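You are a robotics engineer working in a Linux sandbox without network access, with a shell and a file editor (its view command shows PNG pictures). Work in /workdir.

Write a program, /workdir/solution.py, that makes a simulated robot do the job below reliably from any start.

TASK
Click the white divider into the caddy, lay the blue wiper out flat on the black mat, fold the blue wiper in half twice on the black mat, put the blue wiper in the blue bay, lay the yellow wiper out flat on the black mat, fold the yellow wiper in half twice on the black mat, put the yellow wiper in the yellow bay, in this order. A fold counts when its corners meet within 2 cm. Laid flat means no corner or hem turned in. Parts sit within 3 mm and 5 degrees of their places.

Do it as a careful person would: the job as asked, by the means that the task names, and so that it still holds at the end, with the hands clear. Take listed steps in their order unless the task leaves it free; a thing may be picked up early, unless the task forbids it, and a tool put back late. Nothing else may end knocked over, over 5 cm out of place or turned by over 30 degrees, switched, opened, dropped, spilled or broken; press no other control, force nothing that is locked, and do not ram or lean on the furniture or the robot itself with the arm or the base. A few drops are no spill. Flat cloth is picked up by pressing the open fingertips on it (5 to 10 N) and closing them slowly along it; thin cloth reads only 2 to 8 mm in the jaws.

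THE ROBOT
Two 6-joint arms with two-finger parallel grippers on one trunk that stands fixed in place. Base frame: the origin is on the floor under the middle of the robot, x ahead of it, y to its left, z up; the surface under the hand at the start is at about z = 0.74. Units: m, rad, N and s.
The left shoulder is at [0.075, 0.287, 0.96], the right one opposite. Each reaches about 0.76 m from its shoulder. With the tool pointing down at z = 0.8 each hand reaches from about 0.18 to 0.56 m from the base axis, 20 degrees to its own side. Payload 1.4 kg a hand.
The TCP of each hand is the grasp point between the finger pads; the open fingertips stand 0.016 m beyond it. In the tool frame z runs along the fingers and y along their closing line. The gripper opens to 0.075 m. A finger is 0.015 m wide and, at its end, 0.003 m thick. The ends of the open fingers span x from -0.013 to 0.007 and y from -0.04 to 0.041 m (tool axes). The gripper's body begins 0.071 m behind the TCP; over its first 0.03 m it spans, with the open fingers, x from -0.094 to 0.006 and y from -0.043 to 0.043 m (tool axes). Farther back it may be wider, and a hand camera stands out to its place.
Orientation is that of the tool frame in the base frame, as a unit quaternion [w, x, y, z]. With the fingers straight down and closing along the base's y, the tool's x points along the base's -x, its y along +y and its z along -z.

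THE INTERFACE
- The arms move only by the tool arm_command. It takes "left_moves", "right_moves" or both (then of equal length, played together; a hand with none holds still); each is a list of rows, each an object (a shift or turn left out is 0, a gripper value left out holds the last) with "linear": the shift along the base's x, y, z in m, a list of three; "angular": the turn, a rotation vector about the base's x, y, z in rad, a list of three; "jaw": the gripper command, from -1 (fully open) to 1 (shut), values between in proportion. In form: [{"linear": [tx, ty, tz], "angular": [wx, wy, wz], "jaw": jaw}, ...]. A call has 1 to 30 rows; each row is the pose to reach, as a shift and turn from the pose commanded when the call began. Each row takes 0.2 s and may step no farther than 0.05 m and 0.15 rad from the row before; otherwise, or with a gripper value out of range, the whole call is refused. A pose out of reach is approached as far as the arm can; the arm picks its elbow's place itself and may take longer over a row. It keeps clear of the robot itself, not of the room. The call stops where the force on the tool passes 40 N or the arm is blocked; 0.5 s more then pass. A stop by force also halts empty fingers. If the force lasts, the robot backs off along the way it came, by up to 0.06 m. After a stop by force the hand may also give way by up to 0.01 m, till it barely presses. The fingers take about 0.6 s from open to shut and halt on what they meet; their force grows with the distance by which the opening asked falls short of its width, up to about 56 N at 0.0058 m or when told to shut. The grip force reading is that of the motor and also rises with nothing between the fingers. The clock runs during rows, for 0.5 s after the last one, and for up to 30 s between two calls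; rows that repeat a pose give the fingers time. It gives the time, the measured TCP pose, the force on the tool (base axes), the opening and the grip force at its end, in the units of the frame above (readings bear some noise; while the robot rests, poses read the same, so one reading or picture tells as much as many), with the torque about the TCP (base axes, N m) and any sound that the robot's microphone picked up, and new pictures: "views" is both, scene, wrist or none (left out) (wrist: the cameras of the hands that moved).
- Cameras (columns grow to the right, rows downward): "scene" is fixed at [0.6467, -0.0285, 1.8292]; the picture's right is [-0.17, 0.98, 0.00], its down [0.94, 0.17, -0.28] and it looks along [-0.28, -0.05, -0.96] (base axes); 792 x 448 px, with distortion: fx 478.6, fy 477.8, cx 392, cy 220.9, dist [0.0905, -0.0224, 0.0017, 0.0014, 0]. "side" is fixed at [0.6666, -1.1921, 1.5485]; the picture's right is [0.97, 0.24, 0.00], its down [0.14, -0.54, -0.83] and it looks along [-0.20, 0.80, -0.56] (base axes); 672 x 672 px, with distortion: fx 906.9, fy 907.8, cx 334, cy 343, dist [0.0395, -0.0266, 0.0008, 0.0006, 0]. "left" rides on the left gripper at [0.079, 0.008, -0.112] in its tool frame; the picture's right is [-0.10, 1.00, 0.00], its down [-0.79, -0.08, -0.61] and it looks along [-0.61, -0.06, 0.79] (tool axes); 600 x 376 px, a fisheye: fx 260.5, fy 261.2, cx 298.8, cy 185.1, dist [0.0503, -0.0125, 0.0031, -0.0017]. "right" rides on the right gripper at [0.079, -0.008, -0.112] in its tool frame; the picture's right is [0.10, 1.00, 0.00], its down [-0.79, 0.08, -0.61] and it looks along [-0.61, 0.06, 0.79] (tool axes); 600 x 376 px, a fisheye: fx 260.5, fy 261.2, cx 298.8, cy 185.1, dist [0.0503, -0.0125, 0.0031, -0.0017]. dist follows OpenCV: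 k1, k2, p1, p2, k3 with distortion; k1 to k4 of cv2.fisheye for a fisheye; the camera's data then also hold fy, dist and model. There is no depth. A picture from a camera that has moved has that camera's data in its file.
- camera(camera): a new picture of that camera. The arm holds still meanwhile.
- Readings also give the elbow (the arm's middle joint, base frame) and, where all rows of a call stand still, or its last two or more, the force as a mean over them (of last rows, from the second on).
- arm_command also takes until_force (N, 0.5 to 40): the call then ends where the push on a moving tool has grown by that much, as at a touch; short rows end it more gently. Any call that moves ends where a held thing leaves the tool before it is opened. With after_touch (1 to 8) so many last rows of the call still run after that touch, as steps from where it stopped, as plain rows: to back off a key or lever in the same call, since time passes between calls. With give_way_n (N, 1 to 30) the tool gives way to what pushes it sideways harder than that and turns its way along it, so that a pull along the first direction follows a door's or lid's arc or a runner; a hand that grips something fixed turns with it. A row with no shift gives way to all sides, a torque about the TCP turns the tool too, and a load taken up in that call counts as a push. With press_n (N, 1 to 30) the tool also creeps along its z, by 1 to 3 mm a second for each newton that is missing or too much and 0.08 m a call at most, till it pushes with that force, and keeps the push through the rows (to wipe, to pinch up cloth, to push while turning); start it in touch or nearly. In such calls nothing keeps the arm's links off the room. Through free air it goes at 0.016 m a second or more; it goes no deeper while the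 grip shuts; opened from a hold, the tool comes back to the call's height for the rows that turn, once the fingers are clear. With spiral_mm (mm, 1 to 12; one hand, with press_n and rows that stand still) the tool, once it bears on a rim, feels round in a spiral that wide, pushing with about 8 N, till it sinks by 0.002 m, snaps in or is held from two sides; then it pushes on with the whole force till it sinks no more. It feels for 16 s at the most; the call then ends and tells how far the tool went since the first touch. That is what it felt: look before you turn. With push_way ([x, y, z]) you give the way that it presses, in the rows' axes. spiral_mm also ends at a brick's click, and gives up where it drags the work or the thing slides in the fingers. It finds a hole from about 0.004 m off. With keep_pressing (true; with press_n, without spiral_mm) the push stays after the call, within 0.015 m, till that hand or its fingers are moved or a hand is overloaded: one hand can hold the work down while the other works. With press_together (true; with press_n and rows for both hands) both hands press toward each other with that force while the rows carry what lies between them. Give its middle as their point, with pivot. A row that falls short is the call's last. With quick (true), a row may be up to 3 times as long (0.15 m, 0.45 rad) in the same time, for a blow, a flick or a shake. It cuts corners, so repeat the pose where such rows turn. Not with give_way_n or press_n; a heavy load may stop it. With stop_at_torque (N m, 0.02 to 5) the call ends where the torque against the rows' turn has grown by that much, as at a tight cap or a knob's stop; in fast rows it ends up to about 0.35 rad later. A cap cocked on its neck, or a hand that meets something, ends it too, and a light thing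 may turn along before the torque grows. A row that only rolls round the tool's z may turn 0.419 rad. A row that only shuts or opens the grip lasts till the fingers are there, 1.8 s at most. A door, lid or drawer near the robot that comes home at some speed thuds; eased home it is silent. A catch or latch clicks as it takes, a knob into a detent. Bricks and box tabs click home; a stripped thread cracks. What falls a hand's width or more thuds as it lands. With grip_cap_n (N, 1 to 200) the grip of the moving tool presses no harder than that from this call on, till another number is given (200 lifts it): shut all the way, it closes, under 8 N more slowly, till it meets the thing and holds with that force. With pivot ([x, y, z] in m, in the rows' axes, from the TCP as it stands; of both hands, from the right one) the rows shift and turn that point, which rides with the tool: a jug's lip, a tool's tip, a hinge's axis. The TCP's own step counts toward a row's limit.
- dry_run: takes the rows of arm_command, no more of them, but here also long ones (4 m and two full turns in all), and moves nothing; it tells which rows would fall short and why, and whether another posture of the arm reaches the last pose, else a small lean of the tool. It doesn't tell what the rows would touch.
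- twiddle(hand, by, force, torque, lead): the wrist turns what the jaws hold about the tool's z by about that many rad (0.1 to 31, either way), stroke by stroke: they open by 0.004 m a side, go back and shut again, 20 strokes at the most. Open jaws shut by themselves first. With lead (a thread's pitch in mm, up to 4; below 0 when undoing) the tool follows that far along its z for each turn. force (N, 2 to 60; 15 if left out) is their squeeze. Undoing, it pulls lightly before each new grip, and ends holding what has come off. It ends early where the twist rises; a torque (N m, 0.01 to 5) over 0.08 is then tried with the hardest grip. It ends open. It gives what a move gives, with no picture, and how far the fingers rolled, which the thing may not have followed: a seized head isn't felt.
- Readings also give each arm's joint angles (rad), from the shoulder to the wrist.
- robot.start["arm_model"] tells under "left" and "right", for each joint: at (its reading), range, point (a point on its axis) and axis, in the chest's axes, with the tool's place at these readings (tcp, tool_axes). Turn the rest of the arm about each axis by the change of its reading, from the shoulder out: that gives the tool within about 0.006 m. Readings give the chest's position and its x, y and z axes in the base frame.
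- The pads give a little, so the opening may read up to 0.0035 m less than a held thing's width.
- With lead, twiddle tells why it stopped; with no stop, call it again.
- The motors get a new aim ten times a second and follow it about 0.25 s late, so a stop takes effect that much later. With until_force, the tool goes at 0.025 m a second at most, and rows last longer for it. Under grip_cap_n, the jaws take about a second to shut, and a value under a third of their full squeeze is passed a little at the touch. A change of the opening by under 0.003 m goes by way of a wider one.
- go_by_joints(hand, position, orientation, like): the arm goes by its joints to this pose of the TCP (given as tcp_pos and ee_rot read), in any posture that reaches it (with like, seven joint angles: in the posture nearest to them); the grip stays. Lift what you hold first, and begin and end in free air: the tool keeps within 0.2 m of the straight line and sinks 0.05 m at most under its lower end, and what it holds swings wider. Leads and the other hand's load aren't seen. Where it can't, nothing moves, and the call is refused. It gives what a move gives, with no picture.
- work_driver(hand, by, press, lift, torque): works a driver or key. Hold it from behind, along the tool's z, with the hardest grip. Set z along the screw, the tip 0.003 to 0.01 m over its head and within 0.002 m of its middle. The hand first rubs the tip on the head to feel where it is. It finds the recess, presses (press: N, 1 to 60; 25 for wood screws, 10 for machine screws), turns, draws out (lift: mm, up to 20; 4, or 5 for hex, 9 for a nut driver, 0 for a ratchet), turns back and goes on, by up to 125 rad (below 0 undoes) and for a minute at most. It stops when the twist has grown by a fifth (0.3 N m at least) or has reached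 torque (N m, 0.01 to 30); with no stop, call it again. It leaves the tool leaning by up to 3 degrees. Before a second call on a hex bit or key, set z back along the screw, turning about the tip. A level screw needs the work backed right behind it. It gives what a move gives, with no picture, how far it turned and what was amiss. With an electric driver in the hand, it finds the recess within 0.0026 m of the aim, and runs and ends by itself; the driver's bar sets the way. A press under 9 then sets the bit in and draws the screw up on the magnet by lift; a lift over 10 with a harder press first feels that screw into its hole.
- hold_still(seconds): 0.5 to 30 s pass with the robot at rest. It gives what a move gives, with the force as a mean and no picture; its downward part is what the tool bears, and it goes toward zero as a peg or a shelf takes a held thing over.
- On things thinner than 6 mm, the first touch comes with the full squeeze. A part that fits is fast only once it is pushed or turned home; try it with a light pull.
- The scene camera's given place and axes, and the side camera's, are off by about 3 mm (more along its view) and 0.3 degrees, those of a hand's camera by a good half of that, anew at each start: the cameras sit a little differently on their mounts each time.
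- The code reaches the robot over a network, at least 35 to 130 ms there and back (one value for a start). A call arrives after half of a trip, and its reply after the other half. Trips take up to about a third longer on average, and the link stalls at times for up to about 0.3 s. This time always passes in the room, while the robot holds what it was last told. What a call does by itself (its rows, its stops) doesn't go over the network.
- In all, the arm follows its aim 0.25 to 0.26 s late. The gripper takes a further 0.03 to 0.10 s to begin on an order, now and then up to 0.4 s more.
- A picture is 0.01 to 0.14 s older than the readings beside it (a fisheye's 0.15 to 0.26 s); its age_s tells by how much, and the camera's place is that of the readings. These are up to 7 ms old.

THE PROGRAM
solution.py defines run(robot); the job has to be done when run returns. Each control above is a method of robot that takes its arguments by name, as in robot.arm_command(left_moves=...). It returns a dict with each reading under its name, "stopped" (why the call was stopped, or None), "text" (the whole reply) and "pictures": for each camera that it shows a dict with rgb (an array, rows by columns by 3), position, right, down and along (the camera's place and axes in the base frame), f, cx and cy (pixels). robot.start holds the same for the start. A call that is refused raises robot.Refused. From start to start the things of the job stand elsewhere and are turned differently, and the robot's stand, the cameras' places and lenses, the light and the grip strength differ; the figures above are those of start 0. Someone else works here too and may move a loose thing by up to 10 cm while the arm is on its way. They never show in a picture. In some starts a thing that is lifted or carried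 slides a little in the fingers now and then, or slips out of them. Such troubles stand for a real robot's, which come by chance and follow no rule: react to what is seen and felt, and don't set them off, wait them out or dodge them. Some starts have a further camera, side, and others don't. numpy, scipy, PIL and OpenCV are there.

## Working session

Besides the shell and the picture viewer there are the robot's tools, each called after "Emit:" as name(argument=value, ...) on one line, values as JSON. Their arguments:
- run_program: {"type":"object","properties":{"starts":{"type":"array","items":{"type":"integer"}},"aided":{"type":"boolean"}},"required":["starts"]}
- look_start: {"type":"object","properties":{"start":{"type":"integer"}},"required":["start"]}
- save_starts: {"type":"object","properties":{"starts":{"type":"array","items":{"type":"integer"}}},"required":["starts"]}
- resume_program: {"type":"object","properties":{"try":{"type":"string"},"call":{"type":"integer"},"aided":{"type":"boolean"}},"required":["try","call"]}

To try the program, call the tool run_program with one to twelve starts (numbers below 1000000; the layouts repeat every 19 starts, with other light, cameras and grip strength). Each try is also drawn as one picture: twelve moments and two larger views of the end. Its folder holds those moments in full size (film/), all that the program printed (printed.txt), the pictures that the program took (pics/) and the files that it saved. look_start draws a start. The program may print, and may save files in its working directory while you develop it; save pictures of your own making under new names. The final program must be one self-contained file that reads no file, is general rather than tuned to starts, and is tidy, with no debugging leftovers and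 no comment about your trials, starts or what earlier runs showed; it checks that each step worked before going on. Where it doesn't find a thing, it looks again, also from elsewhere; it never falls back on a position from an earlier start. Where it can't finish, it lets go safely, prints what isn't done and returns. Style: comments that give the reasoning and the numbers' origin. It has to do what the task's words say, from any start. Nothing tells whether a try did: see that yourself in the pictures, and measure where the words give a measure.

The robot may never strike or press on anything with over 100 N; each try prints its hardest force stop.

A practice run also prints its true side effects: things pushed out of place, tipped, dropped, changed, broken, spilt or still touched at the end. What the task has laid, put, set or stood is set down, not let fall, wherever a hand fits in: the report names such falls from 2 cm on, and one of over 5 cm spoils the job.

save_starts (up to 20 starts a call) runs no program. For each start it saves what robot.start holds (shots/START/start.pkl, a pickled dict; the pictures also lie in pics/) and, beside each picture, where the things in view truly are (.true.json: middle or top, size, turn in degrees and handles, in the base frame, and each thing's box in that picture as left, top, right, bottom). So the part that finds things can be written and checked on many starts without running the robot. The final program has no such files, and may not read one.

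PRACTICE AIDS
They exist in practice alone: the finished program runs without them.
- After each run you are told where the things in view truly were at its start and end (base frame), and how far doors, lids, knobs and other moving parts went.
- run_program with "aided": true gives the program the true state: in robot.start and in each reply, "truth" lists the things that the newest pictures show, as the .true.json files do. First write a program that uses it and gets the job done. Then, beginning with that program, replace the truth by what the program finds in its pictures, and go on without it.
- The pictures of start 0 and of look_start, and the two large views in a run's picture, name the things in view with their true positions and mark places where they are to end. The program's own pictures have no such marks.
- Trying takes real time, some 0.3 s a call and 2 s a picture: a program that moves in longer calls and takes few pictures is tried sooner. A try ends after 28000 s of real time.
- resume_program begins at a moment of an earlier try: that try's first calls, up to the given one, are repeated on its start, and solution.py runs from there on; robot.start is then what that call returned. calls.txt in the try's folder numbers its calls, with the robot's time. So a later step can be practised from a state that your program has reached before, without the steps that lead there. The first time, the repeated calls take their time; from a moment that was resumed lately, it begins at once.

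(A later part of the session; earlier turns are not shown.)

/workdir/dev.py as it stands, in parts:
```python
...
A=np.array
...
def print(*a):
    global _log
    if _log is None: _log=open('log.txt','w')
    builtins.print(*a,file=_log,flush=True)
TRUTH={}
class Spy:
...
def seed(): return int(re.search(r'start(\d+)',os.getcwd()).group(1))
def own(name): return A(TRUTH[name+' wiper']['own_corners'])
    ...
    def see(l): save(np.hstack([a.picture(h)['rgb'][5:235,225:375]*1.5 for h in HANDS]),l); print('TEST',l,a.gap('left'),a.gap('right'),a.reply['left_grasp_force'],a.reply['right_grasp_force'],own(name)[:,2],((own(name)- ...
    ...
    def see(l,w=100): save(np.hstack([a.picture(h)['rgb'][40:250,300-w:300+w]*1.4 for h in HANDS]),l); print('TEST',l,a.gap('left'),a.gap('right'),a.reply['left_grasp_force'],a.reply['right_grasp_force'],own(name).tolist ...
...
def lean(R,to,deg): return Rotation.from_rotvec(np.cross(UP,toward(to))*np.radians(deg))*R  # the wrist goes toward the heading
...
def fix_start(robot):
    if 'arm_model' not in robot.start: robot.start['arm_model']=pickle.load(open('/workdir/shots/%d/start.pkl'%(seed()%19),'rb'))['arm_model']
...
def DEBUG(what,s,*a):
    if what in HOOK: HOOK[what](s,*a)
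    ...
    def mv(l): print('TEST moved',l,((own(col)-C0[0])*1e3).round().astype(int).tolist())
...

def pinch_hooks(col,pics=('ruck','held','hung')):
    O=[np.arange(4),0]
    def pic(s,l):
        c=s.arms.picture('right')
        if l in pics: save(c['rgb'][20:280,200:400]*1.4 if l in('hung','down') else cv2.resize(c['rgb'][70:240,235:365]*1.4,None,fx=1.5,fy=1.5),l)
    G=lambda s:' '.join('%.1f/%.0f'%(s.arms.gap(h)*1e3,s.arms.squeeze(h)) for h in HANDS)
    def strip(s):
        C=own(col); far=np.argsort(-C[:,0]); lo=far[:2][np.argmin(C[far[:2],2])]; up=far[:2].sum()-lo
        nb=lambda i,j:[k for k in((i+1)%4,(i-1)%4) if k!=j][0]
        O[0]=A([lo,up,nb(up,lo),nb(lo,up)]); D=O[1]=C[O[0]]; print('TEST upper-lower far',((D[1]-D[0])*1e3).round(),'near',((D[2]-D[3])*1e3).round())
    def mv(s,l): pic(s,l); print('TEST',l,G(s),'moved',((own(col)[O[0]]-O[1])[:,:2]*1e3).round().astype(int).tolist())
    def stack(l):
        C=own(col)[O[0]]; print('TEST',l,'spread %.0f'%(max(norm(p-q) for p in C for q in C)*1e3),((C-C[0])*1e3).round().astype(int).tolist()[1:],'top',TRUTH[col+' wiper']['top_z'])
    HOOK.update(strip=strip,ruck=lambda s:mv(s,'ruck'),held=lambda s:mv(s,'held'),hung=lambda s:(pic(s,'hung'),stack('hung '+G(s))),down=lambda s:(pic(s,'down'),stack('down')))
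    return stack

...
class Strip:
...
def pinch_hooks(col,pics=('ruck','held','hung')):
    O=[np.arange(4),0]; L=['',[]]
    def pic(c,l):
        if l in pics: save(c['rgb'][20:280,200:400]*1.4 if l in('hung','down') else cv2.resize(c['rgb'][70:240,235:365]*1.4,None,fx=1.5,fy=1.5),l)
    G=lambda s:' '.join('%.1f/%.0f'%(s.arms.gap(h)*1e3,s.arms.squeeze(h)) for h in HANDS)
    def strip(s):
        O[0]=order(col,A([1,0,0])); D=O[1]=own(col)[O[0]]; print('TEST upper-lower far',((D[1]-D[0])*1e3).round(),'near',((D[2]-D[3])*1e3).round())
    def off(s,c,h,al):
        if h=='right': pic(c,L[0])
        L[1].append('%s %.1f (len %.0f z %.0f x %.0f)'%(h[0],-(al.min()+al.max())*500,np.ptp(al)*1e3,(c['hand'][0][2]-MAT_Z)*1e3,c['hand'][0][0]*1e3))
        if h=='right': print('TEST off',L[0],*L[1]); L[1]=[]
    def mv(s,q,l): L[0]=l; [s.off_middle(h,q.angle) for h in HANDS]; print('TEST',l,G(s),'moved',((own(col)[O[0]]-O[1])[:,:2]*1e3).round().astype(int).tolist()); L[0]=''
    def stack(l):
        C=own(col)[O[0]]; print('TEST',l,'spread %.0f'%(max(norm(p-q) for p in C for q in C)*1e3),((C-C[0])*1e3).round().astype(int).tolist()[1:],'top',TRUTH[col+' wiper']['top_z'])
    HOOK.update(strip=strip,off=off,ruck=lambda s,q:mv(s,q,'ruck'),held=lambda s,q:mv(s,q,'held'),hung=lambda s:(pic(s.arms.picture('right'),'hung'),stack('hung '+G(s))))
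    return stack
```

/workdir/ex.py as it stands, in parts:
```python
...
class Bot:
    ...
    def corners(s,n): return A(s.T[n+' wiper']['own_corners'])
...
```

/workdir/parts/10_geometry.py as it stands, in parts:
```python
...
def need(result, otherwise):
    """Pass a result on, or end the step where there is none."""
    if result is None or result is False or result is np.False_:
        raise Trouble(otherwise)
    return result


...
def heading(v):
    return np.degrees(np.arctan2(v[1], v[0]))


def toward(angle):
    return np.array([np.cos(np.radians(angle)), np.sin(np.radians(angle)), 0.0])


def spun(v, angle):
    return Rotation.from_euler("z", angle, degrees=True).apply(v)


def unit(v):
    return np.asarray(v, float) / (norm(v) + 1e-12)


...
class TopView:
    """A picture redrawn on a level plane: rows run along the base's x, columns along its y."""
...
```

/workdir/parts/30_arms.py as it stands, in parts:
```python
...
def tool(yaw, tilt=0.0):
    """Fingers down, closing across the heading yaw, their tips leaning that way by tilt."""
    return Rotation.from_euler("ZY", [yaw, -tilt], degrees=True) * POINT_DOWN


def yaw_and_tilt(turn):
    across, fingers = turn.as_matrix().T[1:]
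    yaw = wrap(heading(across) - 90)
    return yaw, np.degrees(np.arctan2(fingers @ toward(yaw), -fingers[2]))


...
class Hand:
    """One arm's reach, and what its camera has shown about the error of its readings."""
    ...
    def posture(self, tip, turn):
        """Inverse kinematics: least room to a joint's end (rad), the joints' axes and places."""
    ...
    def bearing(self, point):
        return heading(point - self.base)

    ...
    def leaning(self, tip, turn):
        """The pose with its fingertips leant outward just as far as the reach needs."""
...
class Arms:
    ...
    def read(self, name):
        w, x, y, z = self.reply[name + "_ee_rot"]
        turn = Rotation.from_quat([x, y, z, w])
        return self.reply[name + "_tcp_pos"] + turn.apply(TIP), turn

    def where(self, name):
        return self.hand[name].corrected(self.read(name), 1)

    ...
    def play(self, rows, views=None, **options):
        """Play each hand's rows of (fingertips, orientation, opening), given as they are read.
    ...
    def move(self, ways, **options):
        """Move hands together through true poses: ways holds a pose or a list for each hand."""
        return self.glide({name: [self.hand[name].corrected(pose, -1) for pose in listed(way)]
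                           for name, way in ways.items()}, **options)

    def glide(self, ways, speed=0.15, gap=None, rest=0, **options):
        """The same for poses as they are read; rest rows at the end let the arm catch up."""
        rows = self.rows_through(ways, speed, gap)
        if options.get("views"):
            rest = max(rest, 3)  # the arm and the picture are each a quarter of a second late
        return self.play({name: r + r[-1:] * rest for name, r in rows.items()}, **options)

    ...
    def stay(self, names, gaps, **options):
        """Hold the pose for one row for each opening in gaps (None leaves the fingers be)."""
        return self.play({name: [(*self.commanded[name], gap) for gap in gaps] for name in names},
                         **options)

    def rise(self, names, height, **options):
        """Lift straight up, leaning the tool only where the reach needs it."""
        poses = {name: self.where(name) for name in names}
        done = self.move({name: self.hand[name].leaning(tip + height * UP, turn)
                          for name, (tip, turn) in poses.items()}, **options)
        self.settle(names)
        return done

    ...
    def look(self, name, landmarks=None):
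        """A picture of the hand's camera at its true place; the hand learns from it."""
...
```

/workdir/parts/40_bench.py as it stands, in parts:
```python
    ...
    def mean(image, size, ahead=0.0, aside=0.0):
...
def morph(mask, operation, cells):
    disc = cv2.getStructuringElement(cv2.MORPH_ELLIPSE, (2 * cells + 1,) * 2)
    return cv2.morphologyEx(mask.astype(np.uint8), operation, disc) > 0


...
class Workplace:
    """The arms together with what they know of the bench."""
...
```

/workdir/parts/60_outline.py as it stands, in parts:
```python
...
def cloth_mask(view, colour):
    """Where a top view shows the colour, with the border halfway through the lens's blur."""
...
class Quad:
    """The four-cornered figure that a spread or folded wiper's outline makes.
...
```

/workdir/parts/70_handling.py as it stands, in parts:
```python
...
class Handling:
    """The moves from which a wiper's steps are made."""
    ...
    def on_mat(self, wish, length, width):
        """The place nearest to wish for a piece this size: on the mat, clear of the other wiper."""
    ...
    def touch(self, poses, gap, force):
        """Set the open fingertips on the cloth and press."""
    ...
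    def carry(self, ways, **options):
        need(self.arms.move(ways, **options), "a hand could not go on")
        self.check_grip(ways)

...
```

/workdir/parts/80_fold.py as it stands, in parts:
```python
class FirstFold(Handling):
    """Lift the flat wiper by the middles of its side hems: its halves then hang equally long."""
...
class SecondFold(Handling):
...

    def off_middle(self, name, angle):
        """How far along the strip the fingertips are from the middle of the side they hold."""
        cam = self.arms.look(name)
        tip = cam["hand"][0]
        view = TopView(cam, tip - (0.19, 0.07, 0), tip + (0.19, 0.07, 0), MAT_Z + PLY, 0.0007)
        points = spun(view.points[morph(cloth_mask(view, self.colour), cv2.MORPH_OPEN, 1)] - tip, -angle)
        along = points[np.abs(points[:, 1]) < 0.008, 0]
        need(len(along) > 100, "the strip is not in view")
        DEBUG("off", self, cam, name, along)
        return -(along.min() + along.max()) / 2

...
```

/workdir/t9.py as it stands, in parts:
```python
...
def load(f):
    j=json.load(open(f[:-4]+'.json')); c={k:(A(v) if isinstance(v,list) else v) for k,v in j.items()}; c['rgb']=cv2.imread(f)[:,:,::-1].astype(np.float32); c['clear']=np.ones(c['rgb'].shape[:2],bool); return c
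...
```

```bash
cd /workdir; cp parts/80_fold.py tmp/80_fold_v2.py; python3 - <<'E'
s=open('/workdir/parts/80_fold.py').read()
i=s.index('    def off_middle')
s=s[:i]+'''    def off_middle(self, name, quad):
        """How far along the strip the fingertips are from the middle of the side they hold."""
        cam = self.arms.look(name)
        tip, ends = cam["hand"][0], quad.corners[2:] if name == "left" else quad.corners[:2]
        view = TopView(cam, tip - (0.19, 0.07, 0), tip + (0.19, 0.07, 0), MAT_Z + 2 * PLY, 0.0007)
        points = spun(view.points[morph(cloth_mask(view, self.colour), cv2.MORPH_OPEN, 1)] - tip, -quad.angle)
        along = points[np.abs(points[:, 1]) < 0.008, 0]
        need(len(along) > 100, "the strip is not in view")
        by_landmarks = (tip - ends.mean(0)) @ toward(quad.angle)
        DEBUG("off", self, cam, name, along, by_landmarks)
        if abs(np.ptp(along) - norm(ends[0] - ends[1])) > 0.012:
            return by_landmarks
        return mix(by_landmarks, -(along.min() + along.max()) / 2, 0.5)

    def take(self, quad):
        arms, way = self.arms, toward(quad.angle)
        sides = {"left": quad.corners[2:].mean(0), "right": quad.corners[:2].mean(0)}
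        self.touch({name: (at(sides[name], MAT_Z) + spun([P["bias"], -SIDE[name] * self.INSET[name], 1.5 * PLY], quad.angle),
                           tool(quad.angle - 90 * SIDE[name], self.TILT[name])) for name in HANDS}, P["wide"], P["F"])
        for _ in range(3):
            miss = {name: P["bias"] - self.off_middle(name, quad) for name in HANDS}
            if max(map(abs, miss.values())) < 0.002:
                break
            arms.glide({name: [(tip + miss[name] * way + height * UP, turn) for height in (0.02, 0.004)]
                        for name, (tip, turn) in arms.commanded.items()}, speed=0.05)
            arms.stay(HANDS, [None] * 4, press_n=P["F"], views="wrist")
        arms.stay(HANDS, [*np.linspace(P["wide"], P["narrow"], 7)[1:], P["narrow"]], press_n=P["F"], views="wrist")
        DEBUG("ruck", self, quad)
        if P["lift"]:
            arms.glide({name: (tip + P["lift"] * UP, turn) for name, (tip, turn) in arms.commanded.items()}, rest=1)
            arms.stay(HANDS, [0.014, 0.007, P["hold"], P["hold"], P["hold"]], views="wrist")
        else:
            arms.stay(HANDS, [0.014, 0.007, P["hold"], P["hold"], P["hold"]], press_n=P["F"], views="wrist")
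        DEBUG("held", self, quad)

    def lay(self, quad):
        arms, drop = self.arms, WIPER_SIDE / 2 - 0.025
        crease = self.on_mat(at((0.47, quad.middle[1]), MAT_Z), WIPER_SIDE / 2, WIPER_SIDE / 2) - [0.05, 0, 0]

        def path(*stations):
            return {name: [self.hand[name].leaning(
                crease + [ahead, SIDE[name] * (quad.sides[1::2].mean() / 2 - self.INSET[name] + P["taut"]), height],
                lean(tool(-90 * SIDE[name], self.TILT[name]), 180, P["roll"])) for ahead, height in stations] for name in HANDS}

        arms.rise(HANDS, 0.08, speed=0.06)
        self.carry(path((drop + 0.06, drop + 0.03)), speed=0.08, rest=4)
        DEBUG("hung", self)
        self.carry(path((drop + 0.035, drop - 0.01), (drop - 0.03, drop - 0.035), (0.01, 0.02),
                        (0, 0.012)), speed=0.07)
        DEBUG("down", self)
        arms.stay(HANDS, [0.012, 0.022, 0.022])
        arms.glide({name: (tip - turn.apply([0, 0, 0.05]), turn) for name, (tip, turn) in arms.commanded.items()},
                   speed=0.05, gap=0.03)
        arms.move({name: self.hand[name].leaning(arms.where(name)[0] + [0, 0.04 * SIDE[name], 0.05],
                                                 tool(-70 * SIDE[name], 20)) for name in HANDS})


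P = dict(F=5, bias=0.0, wide=0.074, narrow=0.022, lift=0.015, hold=0, taut=0, roll=45)
'''
open('/workdir/parts/80_fold.py','w').write(s)
s=open('/workdir/dev.py').read()
i=s.rindex('def pinch_hooks')
t=s[i:].replace("def off(s,c,h,al):","def off(s,c,h,al,lm):").replace("'%s %.1f (len %.0f z %.0f x %.0f)'%(h[0],-(al.min()+al.max())*500,np.ptp(al)*1e3,(c['hand'][0][2]-MAT_Z)*1e3,c['hand'][0][0]*1e3)","'%s %.1f/%.1f (len %.0f z %.0f roll %.1f yaw %.0f)'%(h[0],-(al.min()+al.max())*500,lm*1e3,np.ptp(al)*1e3,(c['hand'][0][2]-MAT_Z)*1e3,SIDE[h]*np.degrees(c['hand'][1].apply([0,1,0])[2]),yaw_and_tilt(c['hand'][1])[0]+90*SIDE[h])").replace("s.off_middle(h,q.angle)","s.off_middle(h,q)")
open('/workdir/dev.py','w').write(s[:i]+t)
E
python3 - <<'E'
import sys; sys.path.insert(0,'/workdir')
import os; os.chdir('/workdir/tmp')
from dev import *
from builtins import print
st=pickle.load(open('/workdir/shots/0/start.pkl','rb'))
for h in HANDS:
    H=Hand(h,st)
    for y in(-0.06,0.02):
      for x,z in((0.6,0.15),(0.5,0.08),(0.42,0.012),(0.39,0.04)):
        R=lean(tool(-90*SIDE[h],29),180,45); p=A([x,y+SIDE[h]*0.048,MAT_Z+z]); r=H.posture(p,R); print(h,y,x,round(r[0],2),r[2][4].round(2),round(H.bearing(r[2][4])),end=' | ')
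      print()
E
```

```text
left -0.06 0.6 0.88 [0.47 0.04 1.02] -32 | left -0.06 0.5 0.96 [0.37 0.04 0.95] -40 | left -0.06 0.42 0.79 [0.29 0.04 0.88] -48 | left -0.06 0.39 0.69 [0.26 0.04 0.91] -52 | 
left 0.02 0.6 0.78 [0.47 0.12 1.02] -23 | left 0.02 0.5 0.84 [0.37 0.12 0.95] -30 | left 0.02 0.42 0.55 [0.29 0.12 0.88] -38 | left 0.02 0.39 0.44 [0.26 0.12 0.91] -41 | 
right -0.06 0.6 0.72 [ 0.47 -0.16  1.02] 19 | right -0.06 0.5 0.76 [ 0.37 -0.16  0.95] 24 | right -0.06 0.42 0.45 [ 0.29 -0.16  0.88] 31 | right -0.06 0.39 0.34 [ 0.26 -0.16  0.91] 35 | 
right 0.02 0.6 0.83 [ 0.47 -0.08  1.02] 28 | right 0.02 0.5 0.91 [ 0.37 -0.08  0.95] 35 | right 0.02 0.42 0.66 [ 0.29 -0.08  0.88] 43 | right 0.02 0.39 0.56 [ 0.26 -0.08  0.91] 47 | 
```

Emit:
resume_program(try="089_start2", call=85, aided=true)

```text
start 2: the program ran to its end; ended at 311 s after 18 calls; force stops 0; side effects: none; picture: runs/145_start2/film.png
truly, at the start (base frame, m): white divider middle [0.424, -0.333, 0.771], turned 2.0 degrees; blue wiper middle [0.321, 0.248, 0.762], its own corners [[0.276, 0.338, 0.741], [0.282, 0.236, 0.741], [0.331, 0.142, 0.741], [0.39, 0.315, 0.743]], 30% lying open; black mat top [0.47, -0.09, 0.743], turned -90.0 degrees; blue bay top [0.356, -0.46, 0.744], turned -90.0 degrees; yellow wiper middle [0.576, 0.195, 0.758], its own corners [[0.566, 0.26, 0.741], [0.625, 0.181, 0.741], [0.621, 0.081, 0.744], [0.458, 0.233, 0.741]], 33% lying open; yellow bay top [0.544, -0.46, 0.744], turned -90.0 degrees; wiper caddy middle [0.45, -0.46, 0.758], turned -90.0 degrees
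truly, at the end (base frame, m): white divider middle [0.424, -0.333, 0.771], turned 2.0 degrees; blue wiper middle [0.478, -0.037, 0.748], its own corners [[0.567, -0.093, 0.744], [0.541, -0.103, 0.744], [0.536, -0.108, 0.744], [0.548, -0.097, 0.748]], 28% lying open; black mat top [0.47, -0.09, 0.743], turned -90.0 degrees; blue bay top [0.356, -0.46, 0.744], turned -90.0 degrees; yellow wiper middle [0.576, 0.195, 0.758], its own corners [[0.566, 0.26, 0.741], [0.625, 0.181, 0.741], [0.621, 0.081, 0.744], [0.458, 0.233, 0.741]], 33% lying open; yellow bay top [0.544, -0.46, 0.744], turned -90.0 degrees; wiper caddy middle [0.45, -0.46, 0.758], turned -90.0 degrees; folded blue t-shirt middle [0.452, 0.801, 0.769], turned -89.0 degrees
```

Emit:
resume_program(try="090_start42", call=52, aided=true)

```text
start 42: the program ran to its end; ended at 221 s after 20 calls; force stops 0; side effects: none; picture: runs/146_start42/film.png
truly, at the start (base frame, m): white divider middle [0.428, -0.382, 0.771], turned -3.0 degrees; blue wiper middle [0.319, 0.212, 0.76], its own corners [[0.259, 0.302, 0.741], [0.279, 0.21, 0.741], [0.308, 0.121, 0.741], [0.396, 0.278, 0.743]], 29% lying open; black mat top [0.47, -0.14, 0.743], turned -90.0 degrees; blue bay top [0.356, -0.51, 0.744], turned -90.0 degrees; yellow wiper middle [0.588, 0.162, 0.758], its own corners [[0.612, 0.222, 0.743], [0.636, 0.136, 0.741], [0.6, 0.046, 0.745], [0.488, 0.24, 0.741]], 32% lying open; yellow bay top [0.544, -0.51, 0.744], turned -90.0 degrees; wiper caddy middle [0.45, -0.51, 0.758], turned -90.0 degrees
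truly, at the end (base frame, m): white divider middle [0.428, -0.382, 0.771], turned -3.0 degrees; blue wiper middle [0.479, -0.069, 0.748], its own corners [[0.567, -0.124, 0.744], [0.54, -0.135, 0.744], [0.535, -0.137, 0.744], [0.545, -0.126, 0.747]], 27% lying open; black mat top [0.47, -0.14, 0.743], turned -90.0 degrees; blue bay top [0.356, -0.51, 0.744], turned -90.0 degrees; yellow wiper middle [0.588, 0.162, 0.758], its own corners [[0.612, 0.222, 0.743], [0.636, 0.136, 0.741], [0.6, 0.046, 0.745], [0.488, 0.24, 0.741]], 32% lying open; yellow bay top [0.544, -0.51, 0.744], turned -90.0 degrees; wiper caddy middle [0.45, -0.51, 0.758], turned -90.0 degrees; folded blue t-shirt middle [0.452, 0.751, 0.769], turned -89.0 degrees; folded blue t-shirt middle [0.46, 0.742, 0.749], turned -91.0 degrees
```

Emit:
resume_program(try="091_start63", call=59, aided=true)

```text
start 63: the program ran to its end; ended at 231 s after 18 calls; force stops 0; side effects: none; picture: runs/147_start63/film.png
truly, at the start (base frame, m): white divider middle [0.374, -0.18, 0.771], turned 0.0 degrees; blue wiper middle [0.258, 0.406, 0.758], its own corners [[0.194, 0.498, 0.741], [0.236, 0.398, 0.741], [0.264, 0.302, 0.741], [0.332, 0.482, 0.743]], 32% lying open; black mat top [0.42, 0.06, 0.743], turned -90.0 degrees; blue bay top [0.306, -0.31, 0.744], turned -90.0 degrees; yellow wiper middle [0.522, 0.423, 0.757], its own corners [[0.493, 0.494, 0.741], [0.582, 0.436, 0.741], [0.597, 0.344, 0.741], [0.404, 0.427, 0.741]], 34% lying open; yellow bay top [0.494, -0.31, 0.744], turned -90.0 degrees; wiper caddy middle [0.4, -0.31, 0.758], turned -90.0 degrees
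truly, at the end (base frame, m): white divider middle [0.374, -0.18, 0.771], turned 0.0 degrees; blue wiper middle [0.258, 0.406, 0.758], its own corners [[0.194, 0.498, 0.741], [0.236, 0.398, 0.741], [0.264, 0.302, 0.741], [0.333, 0.481, 0.743]], 32% lying open; black mat top [0.42, 0.06, 0.743], turned -90.0 degrees; blue bay top [0.306, -0.31, 0.744], turned -90.0 degrees; yellow wiper middle [0.477, 0.002, 0.748], its own corners [[0.54, -0.067, 0.756], [0.531, -0.07, 0.749], [0.547, -0.067, 0.749], [0.542, -0.063, 0.753]], 26% lying open; yellow bay top [0.494, -0.31, 0.744], turned -90.0 degrees; wiper caddy middle [0.4, -0.31, 0.758], turned -90.0 degrees
```

```bash
/workdir/lg 145 147 220
```

```text
21:25:22
== 145_start2 103 311.1 s
strip [289. 144. 277. 143.] [12. 17. 15. 14.] 4 -1 [0.0132 0.0013 0.0025]
upper-lower far [-6. -3.  1.] near [-4. -1.  5.]
off  l -3.2/0.5 (len 287 z 6 roll -0.3 yaw -2) r 3.4/0.2 (len 288 z 7 roll -0.2 yaw -1)
off ruck l -1.8/0.3 (len 234 z 6 roll 0.6 yaw -2) r 0.8/1.9 (len 239 z 7 roll 0.2 yaw -1)
ruck 22.2/0 21.4/1 moved [[-22, 0], [-24, 0], [28, 2], [26, 2]]
off held l -4.5/0.2 (len 238 z 13 roll -0.5 yaw -2) r -3.2/-1.5 (len 237 z 17 roll -0.1 yaw -2)
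held 3.3/53 3.4/55 moved [[-22, 1], [-28, 0], [30, -2], [28, -2]]
hung 3.1/52 3.8/55 spread 32 [[-4, -1, 25], [-22, -13, 19], [-9, -10, 21]] top 0.901
end spread 34 [[-19, -4, 4], [-31, -15, 0], [-26, -10, 0]] top 0.768
quad [169. 147. 138. 135.]
== 146_start42 72 220.7 s
strip [297. 143. 286. 142.] [19. 13. 15. 15.] 7 -1 [ 0.0046 -0.0086  0.0025]
upper-lower far [-11.   1.   2.] near [-5. -1. -1.]
off  l -1.1/2.6 (len 301 z 8 roll -0.3 yaw -1) r -1.8/1.0 (len 302 z 6 roll -0.3 yaw -1)
off  l -4.2/-0.4 (len 300 z 9 roll -0.4 yaw -1) r -1.1/1.4 (len 302 z 6 roll -0.2 yaw -1)
off ruck l -5.7/2.8 (len 256 z 9 roll 0.4 yaw -1) r 0.6/3.6 (len 249 z 6 roll -0.3 yaw -1)
ruck 22.1/1 22.4/0 moved [[-22, -4], [-25, -1], [27, 0], [26, -1]]
off held l -0.0/-1.4 (len 244 z 16 roll -0.6 yaw -1) r -5.3/0.1 (len 242 z 15 roll -0.8 yaw -0)
held 7.4/8 3.6/58 moved [[-20, 5], [-24, 7], [34, -3], [27, -2]]
hung 7.6/6 3.5/58 spread 33 [[-2, -3, 31], [-18, -12, 25], [-19, -7, 24]] top 0.904
end spread 35 [[-22, -2, 3], [-32, -13, 0], [-27, -11, 0]] top 0.766
quad [164. 144. 139. 145.]
== 147_start63 77 230.6 s
strip [286. 142. 283. 140.] [18. 15. 17. 15.] 2 -2 [ 0.0056 -0.0117  0.0025]
upper-lower far [ 2. -4.  3.] near [5. 0. 2.]
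off  l 1.8/2.2 (len 280 z 10 roll -0.3 yaw -2) r 6.3/-0.3 (len 304 z 7 roll 0.0 yaw -2)
off ruck l 1.2/5.4 (len 233 z 10 roll 0.5 yaw -2) r 3.7/4.3 (len 245 z 7 roll 0.4 yaw -2)
ruck 20.4/0 20.6/2 moved [[-19, 2], [-20, 2], [32, -3], [28, -2]]
off held l 1.7/0.8 (len 226 z 18 roll -0.4 yaw -2) r 3.8/0.1 (len 240 z 15 roll -0.2 yaw -2)
held 3.1/56 3.3/52 moved [[-26, 1], [-27, 2], [29, -2], [26, -1]]
hung 3.1/56 3.3/51 spread 53 [[29, -11, 12], [-22, -6, 0], [-3, -4, -14]] top 0.902
end spread 16 [[-2, -4, 3], [-11, -7, -4], [5, -4, -4]] top 0.763
quad [143. 150. 144. 138.]
```

View /workdir/tmp/a.png

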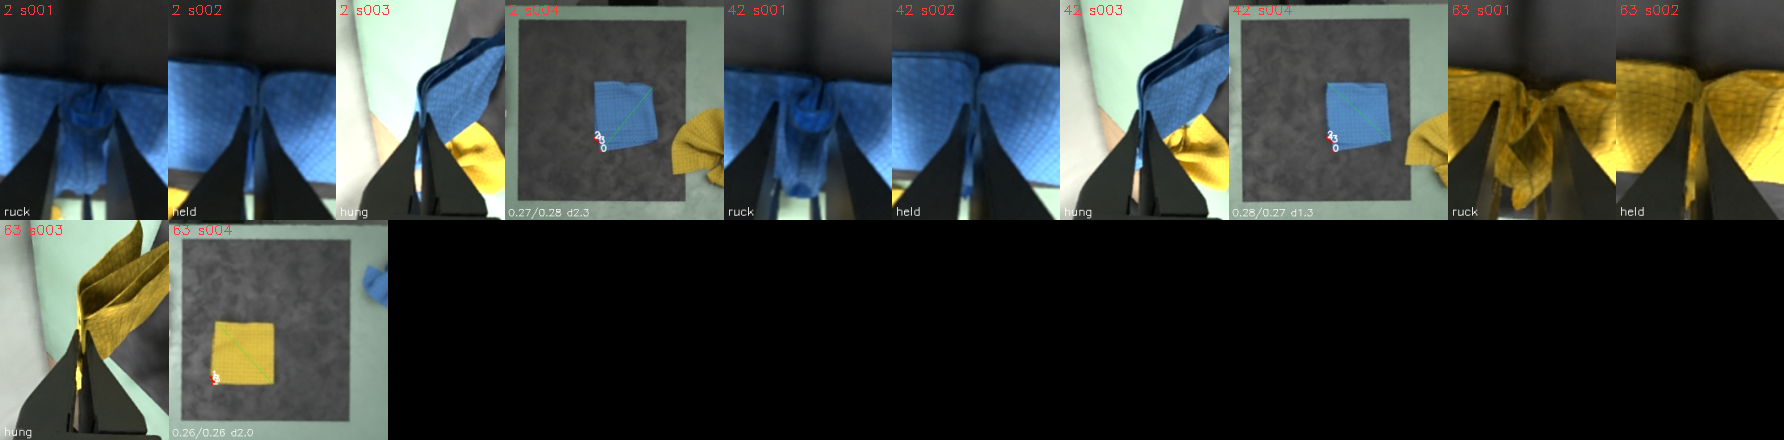

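```bash
cd /workdir; cat > tab.py <<'E'
import glob,re,sys,numpy as np
lo,hi=int(sys.argv[1]),int(sys.argv[2])
print('run      d   ruckI heldI  gaps        | hung au al G lat | end au al G latU latL | spread')
for d in sorted(glob.glob('/workdir/runs/[0-9]*')):
    n=int(d.split('/')[-1][:3])
    if not lo<=n<=hi: continue
    try: T=open(d+'/log.txt').read()
    except: continue
    for t in T.split('TEST upper-lower')[1:]:
        def g(p):
            m=re.search(p+r'.*?(\[\[.*\]\])',t); return np.array(eval(m[1])) if m else None
        R,H,U,E=g('TEST ruck'),g('TEST held'),g('TEST hung'),g('TEST end')
        if E is None or U is None or len(E)!=3: continue
        dd=[float(x) for x in re.search(r'far \[ *(\S+).*near \[ *(\S+)',t).groups()]
        I=lambda M:'%2d,%2d'%(M[0,0]-M[1,0],M[2,0]-M[3,0]) if M is not None else '  -  '
        gp=re.search(r'TEST hung (\S+ \S+)',t)[1]; z=-U[:,2]; x=E[:,0]
        o=re.findall(r'TEST off (\w*) l (\S+) .*? r (\S+)',t); o=' '.join('%s|%s'%(a[1],a[2]) for a in o[-3::2])
        print('%3d_%-3s %3d,%2d %s %s %-14s| %3d %3d %3d %3d | %3d %3d %3d %3d %3d | %s  %s'%(n,d.split('start')[1],*dd,I(R),I(H),gp,z[1]-z[0],z[2],z[2]-z[0]-z[1],(U[1,1]-U[0,1]+U[2,1])/2,x[1]-x[0],x[2],x[2]-x[0]-x[1],E[1,1]-E[0,1],E[2,1],re.search(r'TEST end spread (\d+)',t)[1],o))
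E
python3 tab.py 110 147
```

```text
run      d   ruckI heldI  gaps        | hung au al G lat | end au al G latU latL | spread
110_2    -6,-4  3, 2  5, 3 3.2/55 4.9/8  |  -3 -15  16 -14 | -22 -23  25  -2  -4 | 37  
111_42  -11,-5  3, 0  7, 6 3.8/58 4.1/58 |  13  -5  24  22 |  -4  -9  23   8  22 | 24  
112_63    2, 5  2, 7  1,15 3.3/56 4.4/6  |   0  26  34  17 | -15  20  33   2  27 | 43  
128_2    -6,-4   -    6,-1 [(2.4, 54),   | -17  -7 -510 -19 | -25  20 -23  35  11 | 43  
129_42  -11,-5   -   12,-1 [(2.8, 57),   | -24 -10 -502  -7 |  13  34 -21   0  -4 | 35  
130_63    2, 5   -   -3,-2 [(3.3, 47),   | -14 -22 -530 -43 |   4 144  66  13  22 | 159  
133_2    -6,-4  0, 2 -1, 3 4.1/51 4.4/14 |   6  -5  15 -16 | -12  -6   8  -9  -4 | 18  5.2|5.7 8.3|3.6
134_42  -11,-5  3, 0  8, 8 3.6/57 3.7/58 |  19  -3  30  -4 |   7  -5  26  -8  -3 | 19  4.1|5.6 10.4|3.8
135_63    2, 5  1, 1  2,11 3.1/56 3.5/36 |   2  32  40  15 | -21  26  37   2  28 | 50  4.4|4.9 8.4|-0.0
136_42  -11,-5  1, 1 13, 5 3.5/54 3.6/58 |  29   1  32  11 |  15  -2  29  10  12 | 25  2.4|4.8 16.0|1.4
137_63    2, 5  9, 4  7, 4 3.3/44 3.3/56 |   1   4  35   9 | -18   0  28  -1   0 | 24  3.7|6.5 2.7|1.2
138_42  -11,-5  3, 1 18, 5 1.8/49 3.1/58 |  20 -10  34  -8 |  12  -9  35  -9  -8 | 29  3.1|4.8 15.6|4.8
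139_63    2, 5  1, 4  4, 4 2.9/56 3.4/43 |  14  30  32  13 | -37  22  61  36  26 | 61  4.4|6.5 0.3|9.5
140_42  -11,-5  1,-1 12, 2 3.0/52 3.3/58 |  25  -6  39   0 |  14  -4  36  -1  11 | 27  4.1|4.5 12.5|4.2
141_63    2, 5  2, 5  1, 7 3.0/56 7.5/44 |  18  25  37  19 |   1  15  34  22  35 | 57  3.8|5.8 5.4|7.3
142_2    -6,-4  2, 3  3, 3 3.4/55 3.7/55 |   8  -4  24 -27 |  -8  -8  20 -24 -24 | 36  5.5|5.3 13.3|0.6
143_42  -11,-5  5, 1  7, 6 4.3/56 4.0/58 |  25   3  26   5 |   8  -2  22  -1   3 | 16  5.2|5.6 11.4|5.5
144_63    2, 5  1, 5  2, 7 3.2/56 2.9/56 |   1  28  35  16 | -10  22  32   4  27 | 41  5.1|5.2 2.9|3.6
145_2    -6,-4  2, 2  6, 2 3.1/52 3.8/55 |   6 -21  23 -11 | -12 -26  24 -11 -10 | 34  -3.2/0.5|3.4/0.2 -4.5/0.2|-3.2/-1.5
146_42  -11,-5  3, 1  4, 7 7.6/6 3.5/58  |   6 -24  32  -8 | -10 -27  27 -11 -11 | 35  -4.2/-0.4|-1.1/1.4 -0.0/-1.4|-5.3/0.1
147_63    2, 5  1, 4  1, 3 3.1/56 3.3/51 |  12  14  26   0 |  -9   5  18  -3  -4 | 16  1.8/2.2|6.3/-0.3 1.7/0.8|3.8/0.1
```

```bash
cd /workdir; cat > tmp/sh.py <<'E'
import sys; sys.path.insert(0,'/workdir')
import os; os.chdir('/workdir/tmp')
from dev import *
from builtins import print
class O: pass
for d in sorted(glob.glob('/workdir/runs/0[789]*')):
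    out=[]
    for f in sorted(glob.glob(d+'/o*.pkl')):
        pts,sh,T,col,mat=pickle.load(open(f,'rb')); o=O(); o.points=pts
        C=A(T[col+' wiper']['own_corners'])
        if sh>0.9:
            C=C[np.argsort([heading(p-C.mean(0)) for p in C])]; v=unit(C[2]+C[3]-C[0]-C[1]); q=Quad(o); K=q.corners
            out.append('flat far-near y R %.0f L %.0f (seen %.0f %.0f)'%tuple(1e3*x for x in((C[1]-C[0])@v,(C[2]-C[3])@v,(K[1]-K[0])@v,(K[2]-K[3])@v)))
        elif 0.45<sh<0.56 and out:
            q=Quad(o); k=int(q.sides[1]>q.sides[0]); K=np.roll(q.corners,-k,0); u=unit(K[1]-K[0]+K[2]-K[3]); far=np.argsort(-C@u); lo=far[:2][np.argmin(C[far[:2],2])]; up=far[:2].sum()-lo
            nb=lambda i,j:[k for k in((i+1)%4,(i-1)%4) if k!=j][0]
            out.append('strip%d d %.0f %.0f z %.0f %.0f shear %.0f'%(k,(C[up]-C[lo])@u*1e3,(C[nb(up,lo)]-C[nb(lo,up)])@u*1e3,(C[up]-C[lo])[2]*1e3,(C[nb(up,lo)]-C[nb(lo,up)])[2]*1e3,(K[2]+K[3]-K[0]-K[1])@u*500))
    if len(out)>1: print(d[14:],' | '.join(out))
E
python3 tmp/sh.py
```

```text
070_start41 flat far-near y R -15 L -15 (seen -13 -13) | flat far-near y R -15 L -15 (seen -13 -13) | flat far-near y R -2 L -12 (seen -4 -1)
074_start51 flat far-near y R -5 L -21 (seen -10 -12) | flat far-near y R -25 L -45 (seen -31 -41)
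077_start2 flat far-near y R 1 L -6 (seen -1 -8) | strip1 d -6 0 z 0 4 shear -1 | strip0 d -5 1 z 0 6 shear -5
078_start2 flat far-near y R 1 L -6 (seen -1 -8) | strip1 d -6 -1 z 1 6 shear -2 | strip0 d -6 -3 z 1 7 shear -4
079_start63 flat far-near y R -3 L 1 (seen -8 0) | strip1 d 4 8 z 4 0 shear -1 | strip0 d 5 7 z 4 2 shear -3
```

```bash
cd /workdir; python3 - <<'E'
s=open('/workdir/parts/80_fold.py').read()
s=s.replace('''for name in HANDS}, P["wide"], P["F"])''','''for name in HANDS}, P["seed"], P["F"])''')
s=s.replace('''        arms.stay(HANDS, [*np.linspace(P["wide"], P["narrow"], 7)''','''        arms.stay(HANDS, [*np.linspace(P["seed"], P["nip"], 5)[1:], P["nip"]], press_n=P["F"], views="wrist")
        DEBUG("seed", self, quad)
        arms.play({name: [(tip + height * UP, turn, gap) for height, gap in
                          ((0.01, 0.014), (0.02, 0.02), (0.02, 0.04), (0.02, P["wide"]), (0.02, P["wide"]), (0.012, None), (0.004, None))]
                   for name, (tip, turn) in arms.commanded.items()})
        arms.stay(HANDS, [None] * 4, press_n=P["F"], views="wrist")
        DEBUG("wide", self, quad)
        arms.stay(HANDS, [*np.linspace(P["wide"], P["narrow"], 7)''')
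s=s.replace("> 0.012:\n            return by","> 0.008:\n            return by")
s=s[:s.index('P = dict(')]+'P = dict(F=5, bias=0.001, seed=0.04, nip=0.008, wide=0.06, narrow=0.022, lift=0.012, hold=0, taut=0, roll=45)\n'
open('/workdir/parts/80_fold.py','w').write(s)
s=open('/workdir/dev.py').read()
i=s.rindex('def pinch_hooks')
t=s[i:].replace("HOOK.update(strip=strip,off=off,","HOOK.update(strip=strip,off=off,seed=lambda s,q:mv(s,q,'seed'),wide=lambda s,q:mv(s,q,'wide'),").replace("pics=('ruck','held','hung')","pics=('seed','wide','ruck')")
open('/workdir/dev.py','w').write(s[:i]+t)
E
cat > solution.py <<'E'
import sys; sys.path.insert(0,'/workdir')
from dev import *
import dev
@guard
def run(robot):
    fix_start(robot); w=Workplace(robot); col='blue' if seed()<57 else 'yellow'
    stack=pinch_hooks(col); Handling.see=dev._see
    f=SecondFold(w,col)
    if TRUTH[col+' wiper']['lies_open']>0.8:
        C=own(col); C=C[np.argsort([heading(p-C.mean(0)) for p in C])]; v=unit(C[2]+C[3]-C[0]-C[1]); print('TEST flat shear',((C[1]-C[0])@v*1e3).round(),((C[2]-C[3])@v*1e3).round())
        FirstFold(w,col).run()
    f.run(); q=Quad(dev.see(f)); stack('end'); print('TEST quad',(q.sides*1e3).round())
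E
grep -m2 TRUTH runs/147_*/log.txt | cut -c1-200; T=3 python3 mock.py 0 0.44,-0.03,0.285,0.142,0
```

```text
   TRUTH yellow [[0.54, -0.067, 0.756], [0.531, -0.07, 0.749], [0.547, -0.067, 0.749], [0.542, -0.063, 0.753]] 0.26 0.763
TEST hung 2.0/10 2.0/10 spread 318 [[0, 142, 0], [-285, 142, 0], [-285, 0, 0]] top 0.806
TEST end spread 318 [[0, 142, 0], [-285, 142, 0], [-285, 0, 0]] top 0.806
TEST quad [286. 143. 286. 144.]
mock done 8s
```

Emit:
resume_program(try="089_start2", call=85, aided=true)

```text
start 2: the program ran to its end; ended at 316 s after 23 calls; force stops 0; side effects: none; picture: runs/148_start2/film.png
truly, at the start (base frame, m): white divider middle [0.424, -0.333, 0.771], turned 2.0 degrees; blue wiper middle [0.321, 0.248, 0.762], its own corners [[0.276, 0.338, 0.741], [0.282, 0.236, 0.741], [0.331, 0.142, 0.741], [0.39, 0.315, 0.743]], 30% lying open; black mat top [0.47, -0.09, 0.743], turned -90.0 degrees; blue bay top [0.356, -0.46, 0.744], turned -90.0 degrees; yellow wiper middle [0.576, 0.195, 0.758], its own corners [[0.566, 0.26, 0.741], [0.625, 0.181, 0.741], [0.621, 0.081, 0.744], [0.458, 0.233, 0.741]], 33% lying open; yellow bay top [0.544, -0.46, 0.744], turned -90.0 degrees; wiper caddy middle [0.45, -0.46, 0.758], turned -90.0 degrees
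truly, at the end (base frame, m): white divider middle [0.424, -0.333, 0.771], turned 2.0 degrees; blue wiper middle [0.477, -0.039, 0.748], its own corners [[0.558, -0.101, 0.749], [0.555, -0.094, 0.744], [0.534, -0.111, 0.744], [0.539, -0.111, 0.749]], 28% lying open; black mat top [0.47, -0.09, 0.743], turned -90.0 degrees; blue bay top [0.356, -0.46, 0.744], turned -90.0 degrees; yellow wiper middle [0.576, 0.195, 0.758], its own corners [[0.566, 0.26, 0.741], [0.625, 0.181, 0.741], [0.621, 0.081, 0.744], [0.458, 0.233, 0.741]], 33% lying open; yellow bay top [0.544, -0.46, 0.744], turned -90.0 degrees; wiper caddy middle [0.45, -0.46, 0.758], turned -90.0 degrees; folded blue t-shirt middle [0.452, 0.801, 0.769], turned -89.0 degrees
```

Emit:
resume_program(try="090_start42", call=52, aided=true)

```text
start 42: the program ran to its end; ended at 219 s after 21 calls; force stops 0; side effects: none; picture: runs/149_start42/film.png
truly, at the start (base frame, m): white divider middle [0.428, -0.382, 0.771], turned -3.0 degrees; blue wiper middle [0.319, 0.212, 0.76], its own corners [[0.259, 0.302, 0.741], [0.279, 0.21, 0.741], [0.308, 0.121, 0.741], [0.396, 0.278, 0.743]], 29% lying open; black mat top [0.47, -0.14, 0.743], turned -90.0 degrees; blue bay top [0.356, -0.51, 0.744], turned -90.0 degrees; yellow wiper middle [0.588, 0.162, 0.758], its own corners [[0.612, 0.222, 0.743], [0.636, 0.136, 0.741], [0.6, 0.046, 0.745], [0.488, 0.24, 0.741]], 32% lying open; yellow bay top [0.544, -0.51, 0.744], turned -90.0 degrees; wiper caddy middle [0.45, -0.51, 0.758], turned -90.0 degrees
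truly, at the end (base frame, m): white divider middle [0.428, -0.382, 0.771], turned -3.0 degrees; blue wiper middle [0.48, -0.069, 0.749], its own corners [[0.562, -0.127, 0.761], [0.544, -0.118, 0.744], [0.522, -0.13, 0.759], [0.541, -0.13, 0.762]], 27% lying open; black mat top [0.47, -0.14, 0.743], turned -90.0 degrees; blue bay top [0.356, -0.51, 0.744], turned -90.0 degrees; yellow wiper middle [0.588, 0.162, 0.758], its own corners [[0.612, 0.222, 0.743], [0.636, 0.136, 0.741], [0.6, 0.046, 0.745], [0.488, 0.24, 0.741]], 32% lying open; yellow bay top [0.544, -0.51, 0.744], turned -90.0 degrees; wiper caddy middle [0.45, -0.51, 0.758], turned -90.0 degrees; folded blue t-shirt middle [0.452, 0.751, 0.769], turned -89.0 degrees; folded blue t-shirt middle [0.46, 0.742, 0.749], turned -91.0 degrees
```

Emit:
resume_program(try="091_start63", call=59, aided=true)

```text
start 63: the program ran to its end; ended at 237 s after 21 calls; force stops 0; side effects: none; picture: runs/150_start63/film.png
truly, at the start (base frame, m): white divider middle [0.374, -0.18, 0.771], turned 0.0 degrees; blue wiper middle [0.258, 0.406, 0.758], its own corners [[0.194, 0.498, 0.741], [0.236, 0.398, 0.741], [0.264, 0.302, 0.741], [0.332, 0.482, 0.743]], 32% lying open; black mat top [0.42, 0.06, 0.743], turned -90.0 degrees; blue bay top [0.306, -0.31, 0.744], turned -90.0 degrees; yellow wiper middle [0.522, 0.423, 0.757], its own corners [[0.493, 0.494, 0.741], [0.582, 0.436, 0.741], [0.597, 0.344, 0.741], [0.404, 0.427, 0.741]], 34% lying open; yellow bay top [0.494, -0.31, 0.744], turned -90.0 degrees; wiper caddy middle [0.4, -0.31, 0.758], turned -90.0 degrees
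truly, at the end (base frame, m): white divider middle [0.374, -0.18, 0.771], turned 0.0 degrees; blue wiper middle [0.258, 0.406, 0.758], its own corners [[0.194, 0.498, 0.741], [0.236, 0.398, 0.741], [0.264, 0.302, 0.741], [0.333, 0.481, 0.743]], 32% lying open; black mat top [0.42, 0.06, 0.743], turned -90.0 degrees; blue bay top [0.306, -0.31, 0.744], turned -90.0 degrees; yellow wiper middle [0.477, 0.008, 0.747], its own corners [[0.539, -0.063, 0.755], [0.531, -0.061, 0.75], [0.553, -0.052, 0.749], [0.557, -0.047, 0.756]], 28% lying open; yellow bay top [0.494, -0.31, 0.744], turned -90.0 degrees; wiper caddy middle [0.4, -0.31, 0.758], turned -90.0 degrees
```

```bash
/workdir/lg 148 150 220; python3 /workdir/tab.py 148 150
```

```text
21:34:22
== 148_start2 108 316.2 s
strip [289. 144. 277. 143.] [12. 17. 15. 14.] 4 -1 [0.0132 0.0013 0.0025]
upper-lower far [-6. -3.  1.] near [-4. -1.  5.]
off  l -4.6/-2.3 (len 285 z 6 roll -0.0 yaw -2) r 4.0/0.8 (len 288 z 7 roll -0.3 yaw -1)
off  l -1.4/1.0 (len 286 z 6 roll -0.1 yaw -2) r 2.9/-0.4 (len 288 z 7 roll -0.3 yaw -1)
off seed l -8.6/1.9 (len 275 z 6 roll 0.4 yaw -2) r 0.3/1.4 (len 268 z 7 roll 0.1 yaw -1)
seed 7.5/4 7.4/2 moved [[-6, 1], [-15, -2], [14, 3], [8, 5]]
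off wide l -7.5/2.6 (len 283 z 6 roll 0.0 yaw -1) r -3.5/-1.2 (len 276 z 7 roll -0.2 yaw -1)
wide 59.7/0 59.6/0 moved [[-2, 0], [-10, -3], [10, 3], [4, 5]]
off ruck l -6.8/4.6 (len 248 z 6 roll 0.6 yaw -1) r -3.2/1.4 (len 244 z 7 roll 0.1 yaw -1)
ruck 21.7/1 21.8/1 moved [[-15, 1], [-24, -2], [30, 4], [20, 9]]
off held l -7.2/4.0 (len 244 z 12 roll -0.3 yaw -1) r -3.5/-1.4 (len 243 z 12 roll -0.1 yaw -2)
held 3.3/52 3.3/47 moved [[-18, 1], [-28, -3], [27, 6], [17, 10]]
hung 3.3/52 3.2/47 spread 43 [[-1, -11, 22], [-40, -3, 7], [-21, 11, -8]] top 0.907
end spread 27 [[-19, -10, 0], [-24, -10, -5], [-3, 7, -5]] top 0.772
quad [162. 145. 142. 142.]
== 149_start42 73 218.6 s
strip [297. 143. 286. 142.] [19. 13. 15. 15.] 7 -1 [ 0.0046 -0.0086  0.0025]
upper-lower far [-11.   1.   2.] near [-5. -1. -1.]
off  l -1.4/1.7 (len 300 z 8 roll 0.1 yaw -1) r -0.1/2.4 (len 302 z 6 roll -0.4 yaw -1)
off seed l 2.7/3.3 (len 298 z 8 roll 0.1 yaw -1) r -2.8/3.7 (len 279 z 6 roll -0.3 yaw -1)
seed 7.0/2 7.9/0 moved [[-3, 6], [-7, 6], [18, 1], [8, 4]]
off wide l 0.9/1.2 (len 302 z 8 roll -0.1 yaw -1) r -5.6/1.3 (len 288 z 7 roll -0.6 yaw -0)
wide 60.2/0 59.6/0 moved [[1, 6], [-4, 6], [14, 1], [4, 4]]
off ruck l -1.5/3.8 (len 268 z 8 roll 0.3 yaw -1) r -3.5/4.3 (len 253 z 7 roll -0.1 yaw -1)
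ruck 21.7/1 21.7/1 moved [[-9, 9], [-18, 8], [35, 0], [22, 4]]
off held l -3.6/0.2 (len 247 z 14 roll -0.5 yaw -1) r -0.8/1.0 (len 248 z 13 roll -0.6 yaw -0)
held 3.0/47 3.2/51 moved [[-16, 8], [-24, 8], [33, 7], [19, 13]]
hung 3.1/47 3.1/52 spread 34 [[2, -2, 29], [-16, 2, 16], [-21, 12, 9]] top 0.903
end spread 40 [[-21, -3, 1], [-40, -3, -2], [-18, 9, -17]] top 0.772
quad [164. 135. 143. 141.]
== 150_start63 80 237.2 s
strip [286. 142. 283. 140.] [18. 15. 17. 15.] 2 -2 [ 0.0056 -0.0117  0.0025]
upper-lower far [ 2. -4.  3.] near [5. 0. 2.]
off  l 1.5/1.8 (len 282 z 10 roll -0.4 yaw -1) r 7.3/2.9 (len 297 z 7 roll -0.1 yaw -2)
off seed l 1.1/5.4 (len 292 z 10 roll 0.3 yaw -2) r 4.0/4.8 (len 277 z 7 roll 0.2 yaw -2)
seed 8.1/0 8.0/0 moved [[-1, 5], [-11, 1], [17, 1], [7, 6]]
off wide l -2.0/2.0 (len 299 z 10 roll -0.2 yaw -2) r 1.9/2.5 (len 286 z 7 roll -0.3 yaw -2)
wide 59.7/0 59.9/0 moved [[3, 5], [-7, 0], [14, 1], [4, 5]]
off ruck l -4.8/4.9 (len 254 z 10 roll 0.3 yaw -2) r 1.2/4.9 (len 252 z 7 roll -0.0 yaw -2)
ruck 22.2/0 20.0/3 moved [[-11, 8], [-24, 2], [34, 2], [23, 7]]
off held l 0.2/1.3 (len 244 z 15 roll -0.3 yaw -2) r -0.7/2.1 (len 252 z 12 roll -0.5 yaw -2)
held 3.3/54 3.3/49 moved [[-10, 17], [-23, 9], [32, 2], [21, 6]]
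hung 3.3/54 3.3/49 spread 37 [[5, -21, 27], [-20, -11, 19], [-11, -3, -1]] top 0.904
end spread 30 [[-18, -16, -1], [-26, -14, -6], [-4, -5, -7]] top 0.77
quad [159. 143. 143. 140.]
run      d   ruckI heldI  gaps        | hung au al G lat | end au al G latU latL | spread
148_2    -6,-4  9,10 10,10 3.3/52 3.2/47 |  15   8  37   9 |  -5  -3  40   0   7 | 27  -7.5/2.6|-3.5/-1.2 -7.2/4.0|-3.5/-1.4
149_42  -11,-5  9,13  8,14 3.1/47 3.1/52 |  13  -9  36   8 | -19 -18  43   0   9 | 40  0.9/1.2|-5.6/1.3 -3.6/0.2|-0.8/1.0
150_63    2, 5 13,11 13,11 3.3/54 3.3/49 |   8   1  47   3 |  -8  -4  40   2  -5 | 30  -2.0/2.0|1.9/2.5 0.2/1.3|-0.7/2.1
```

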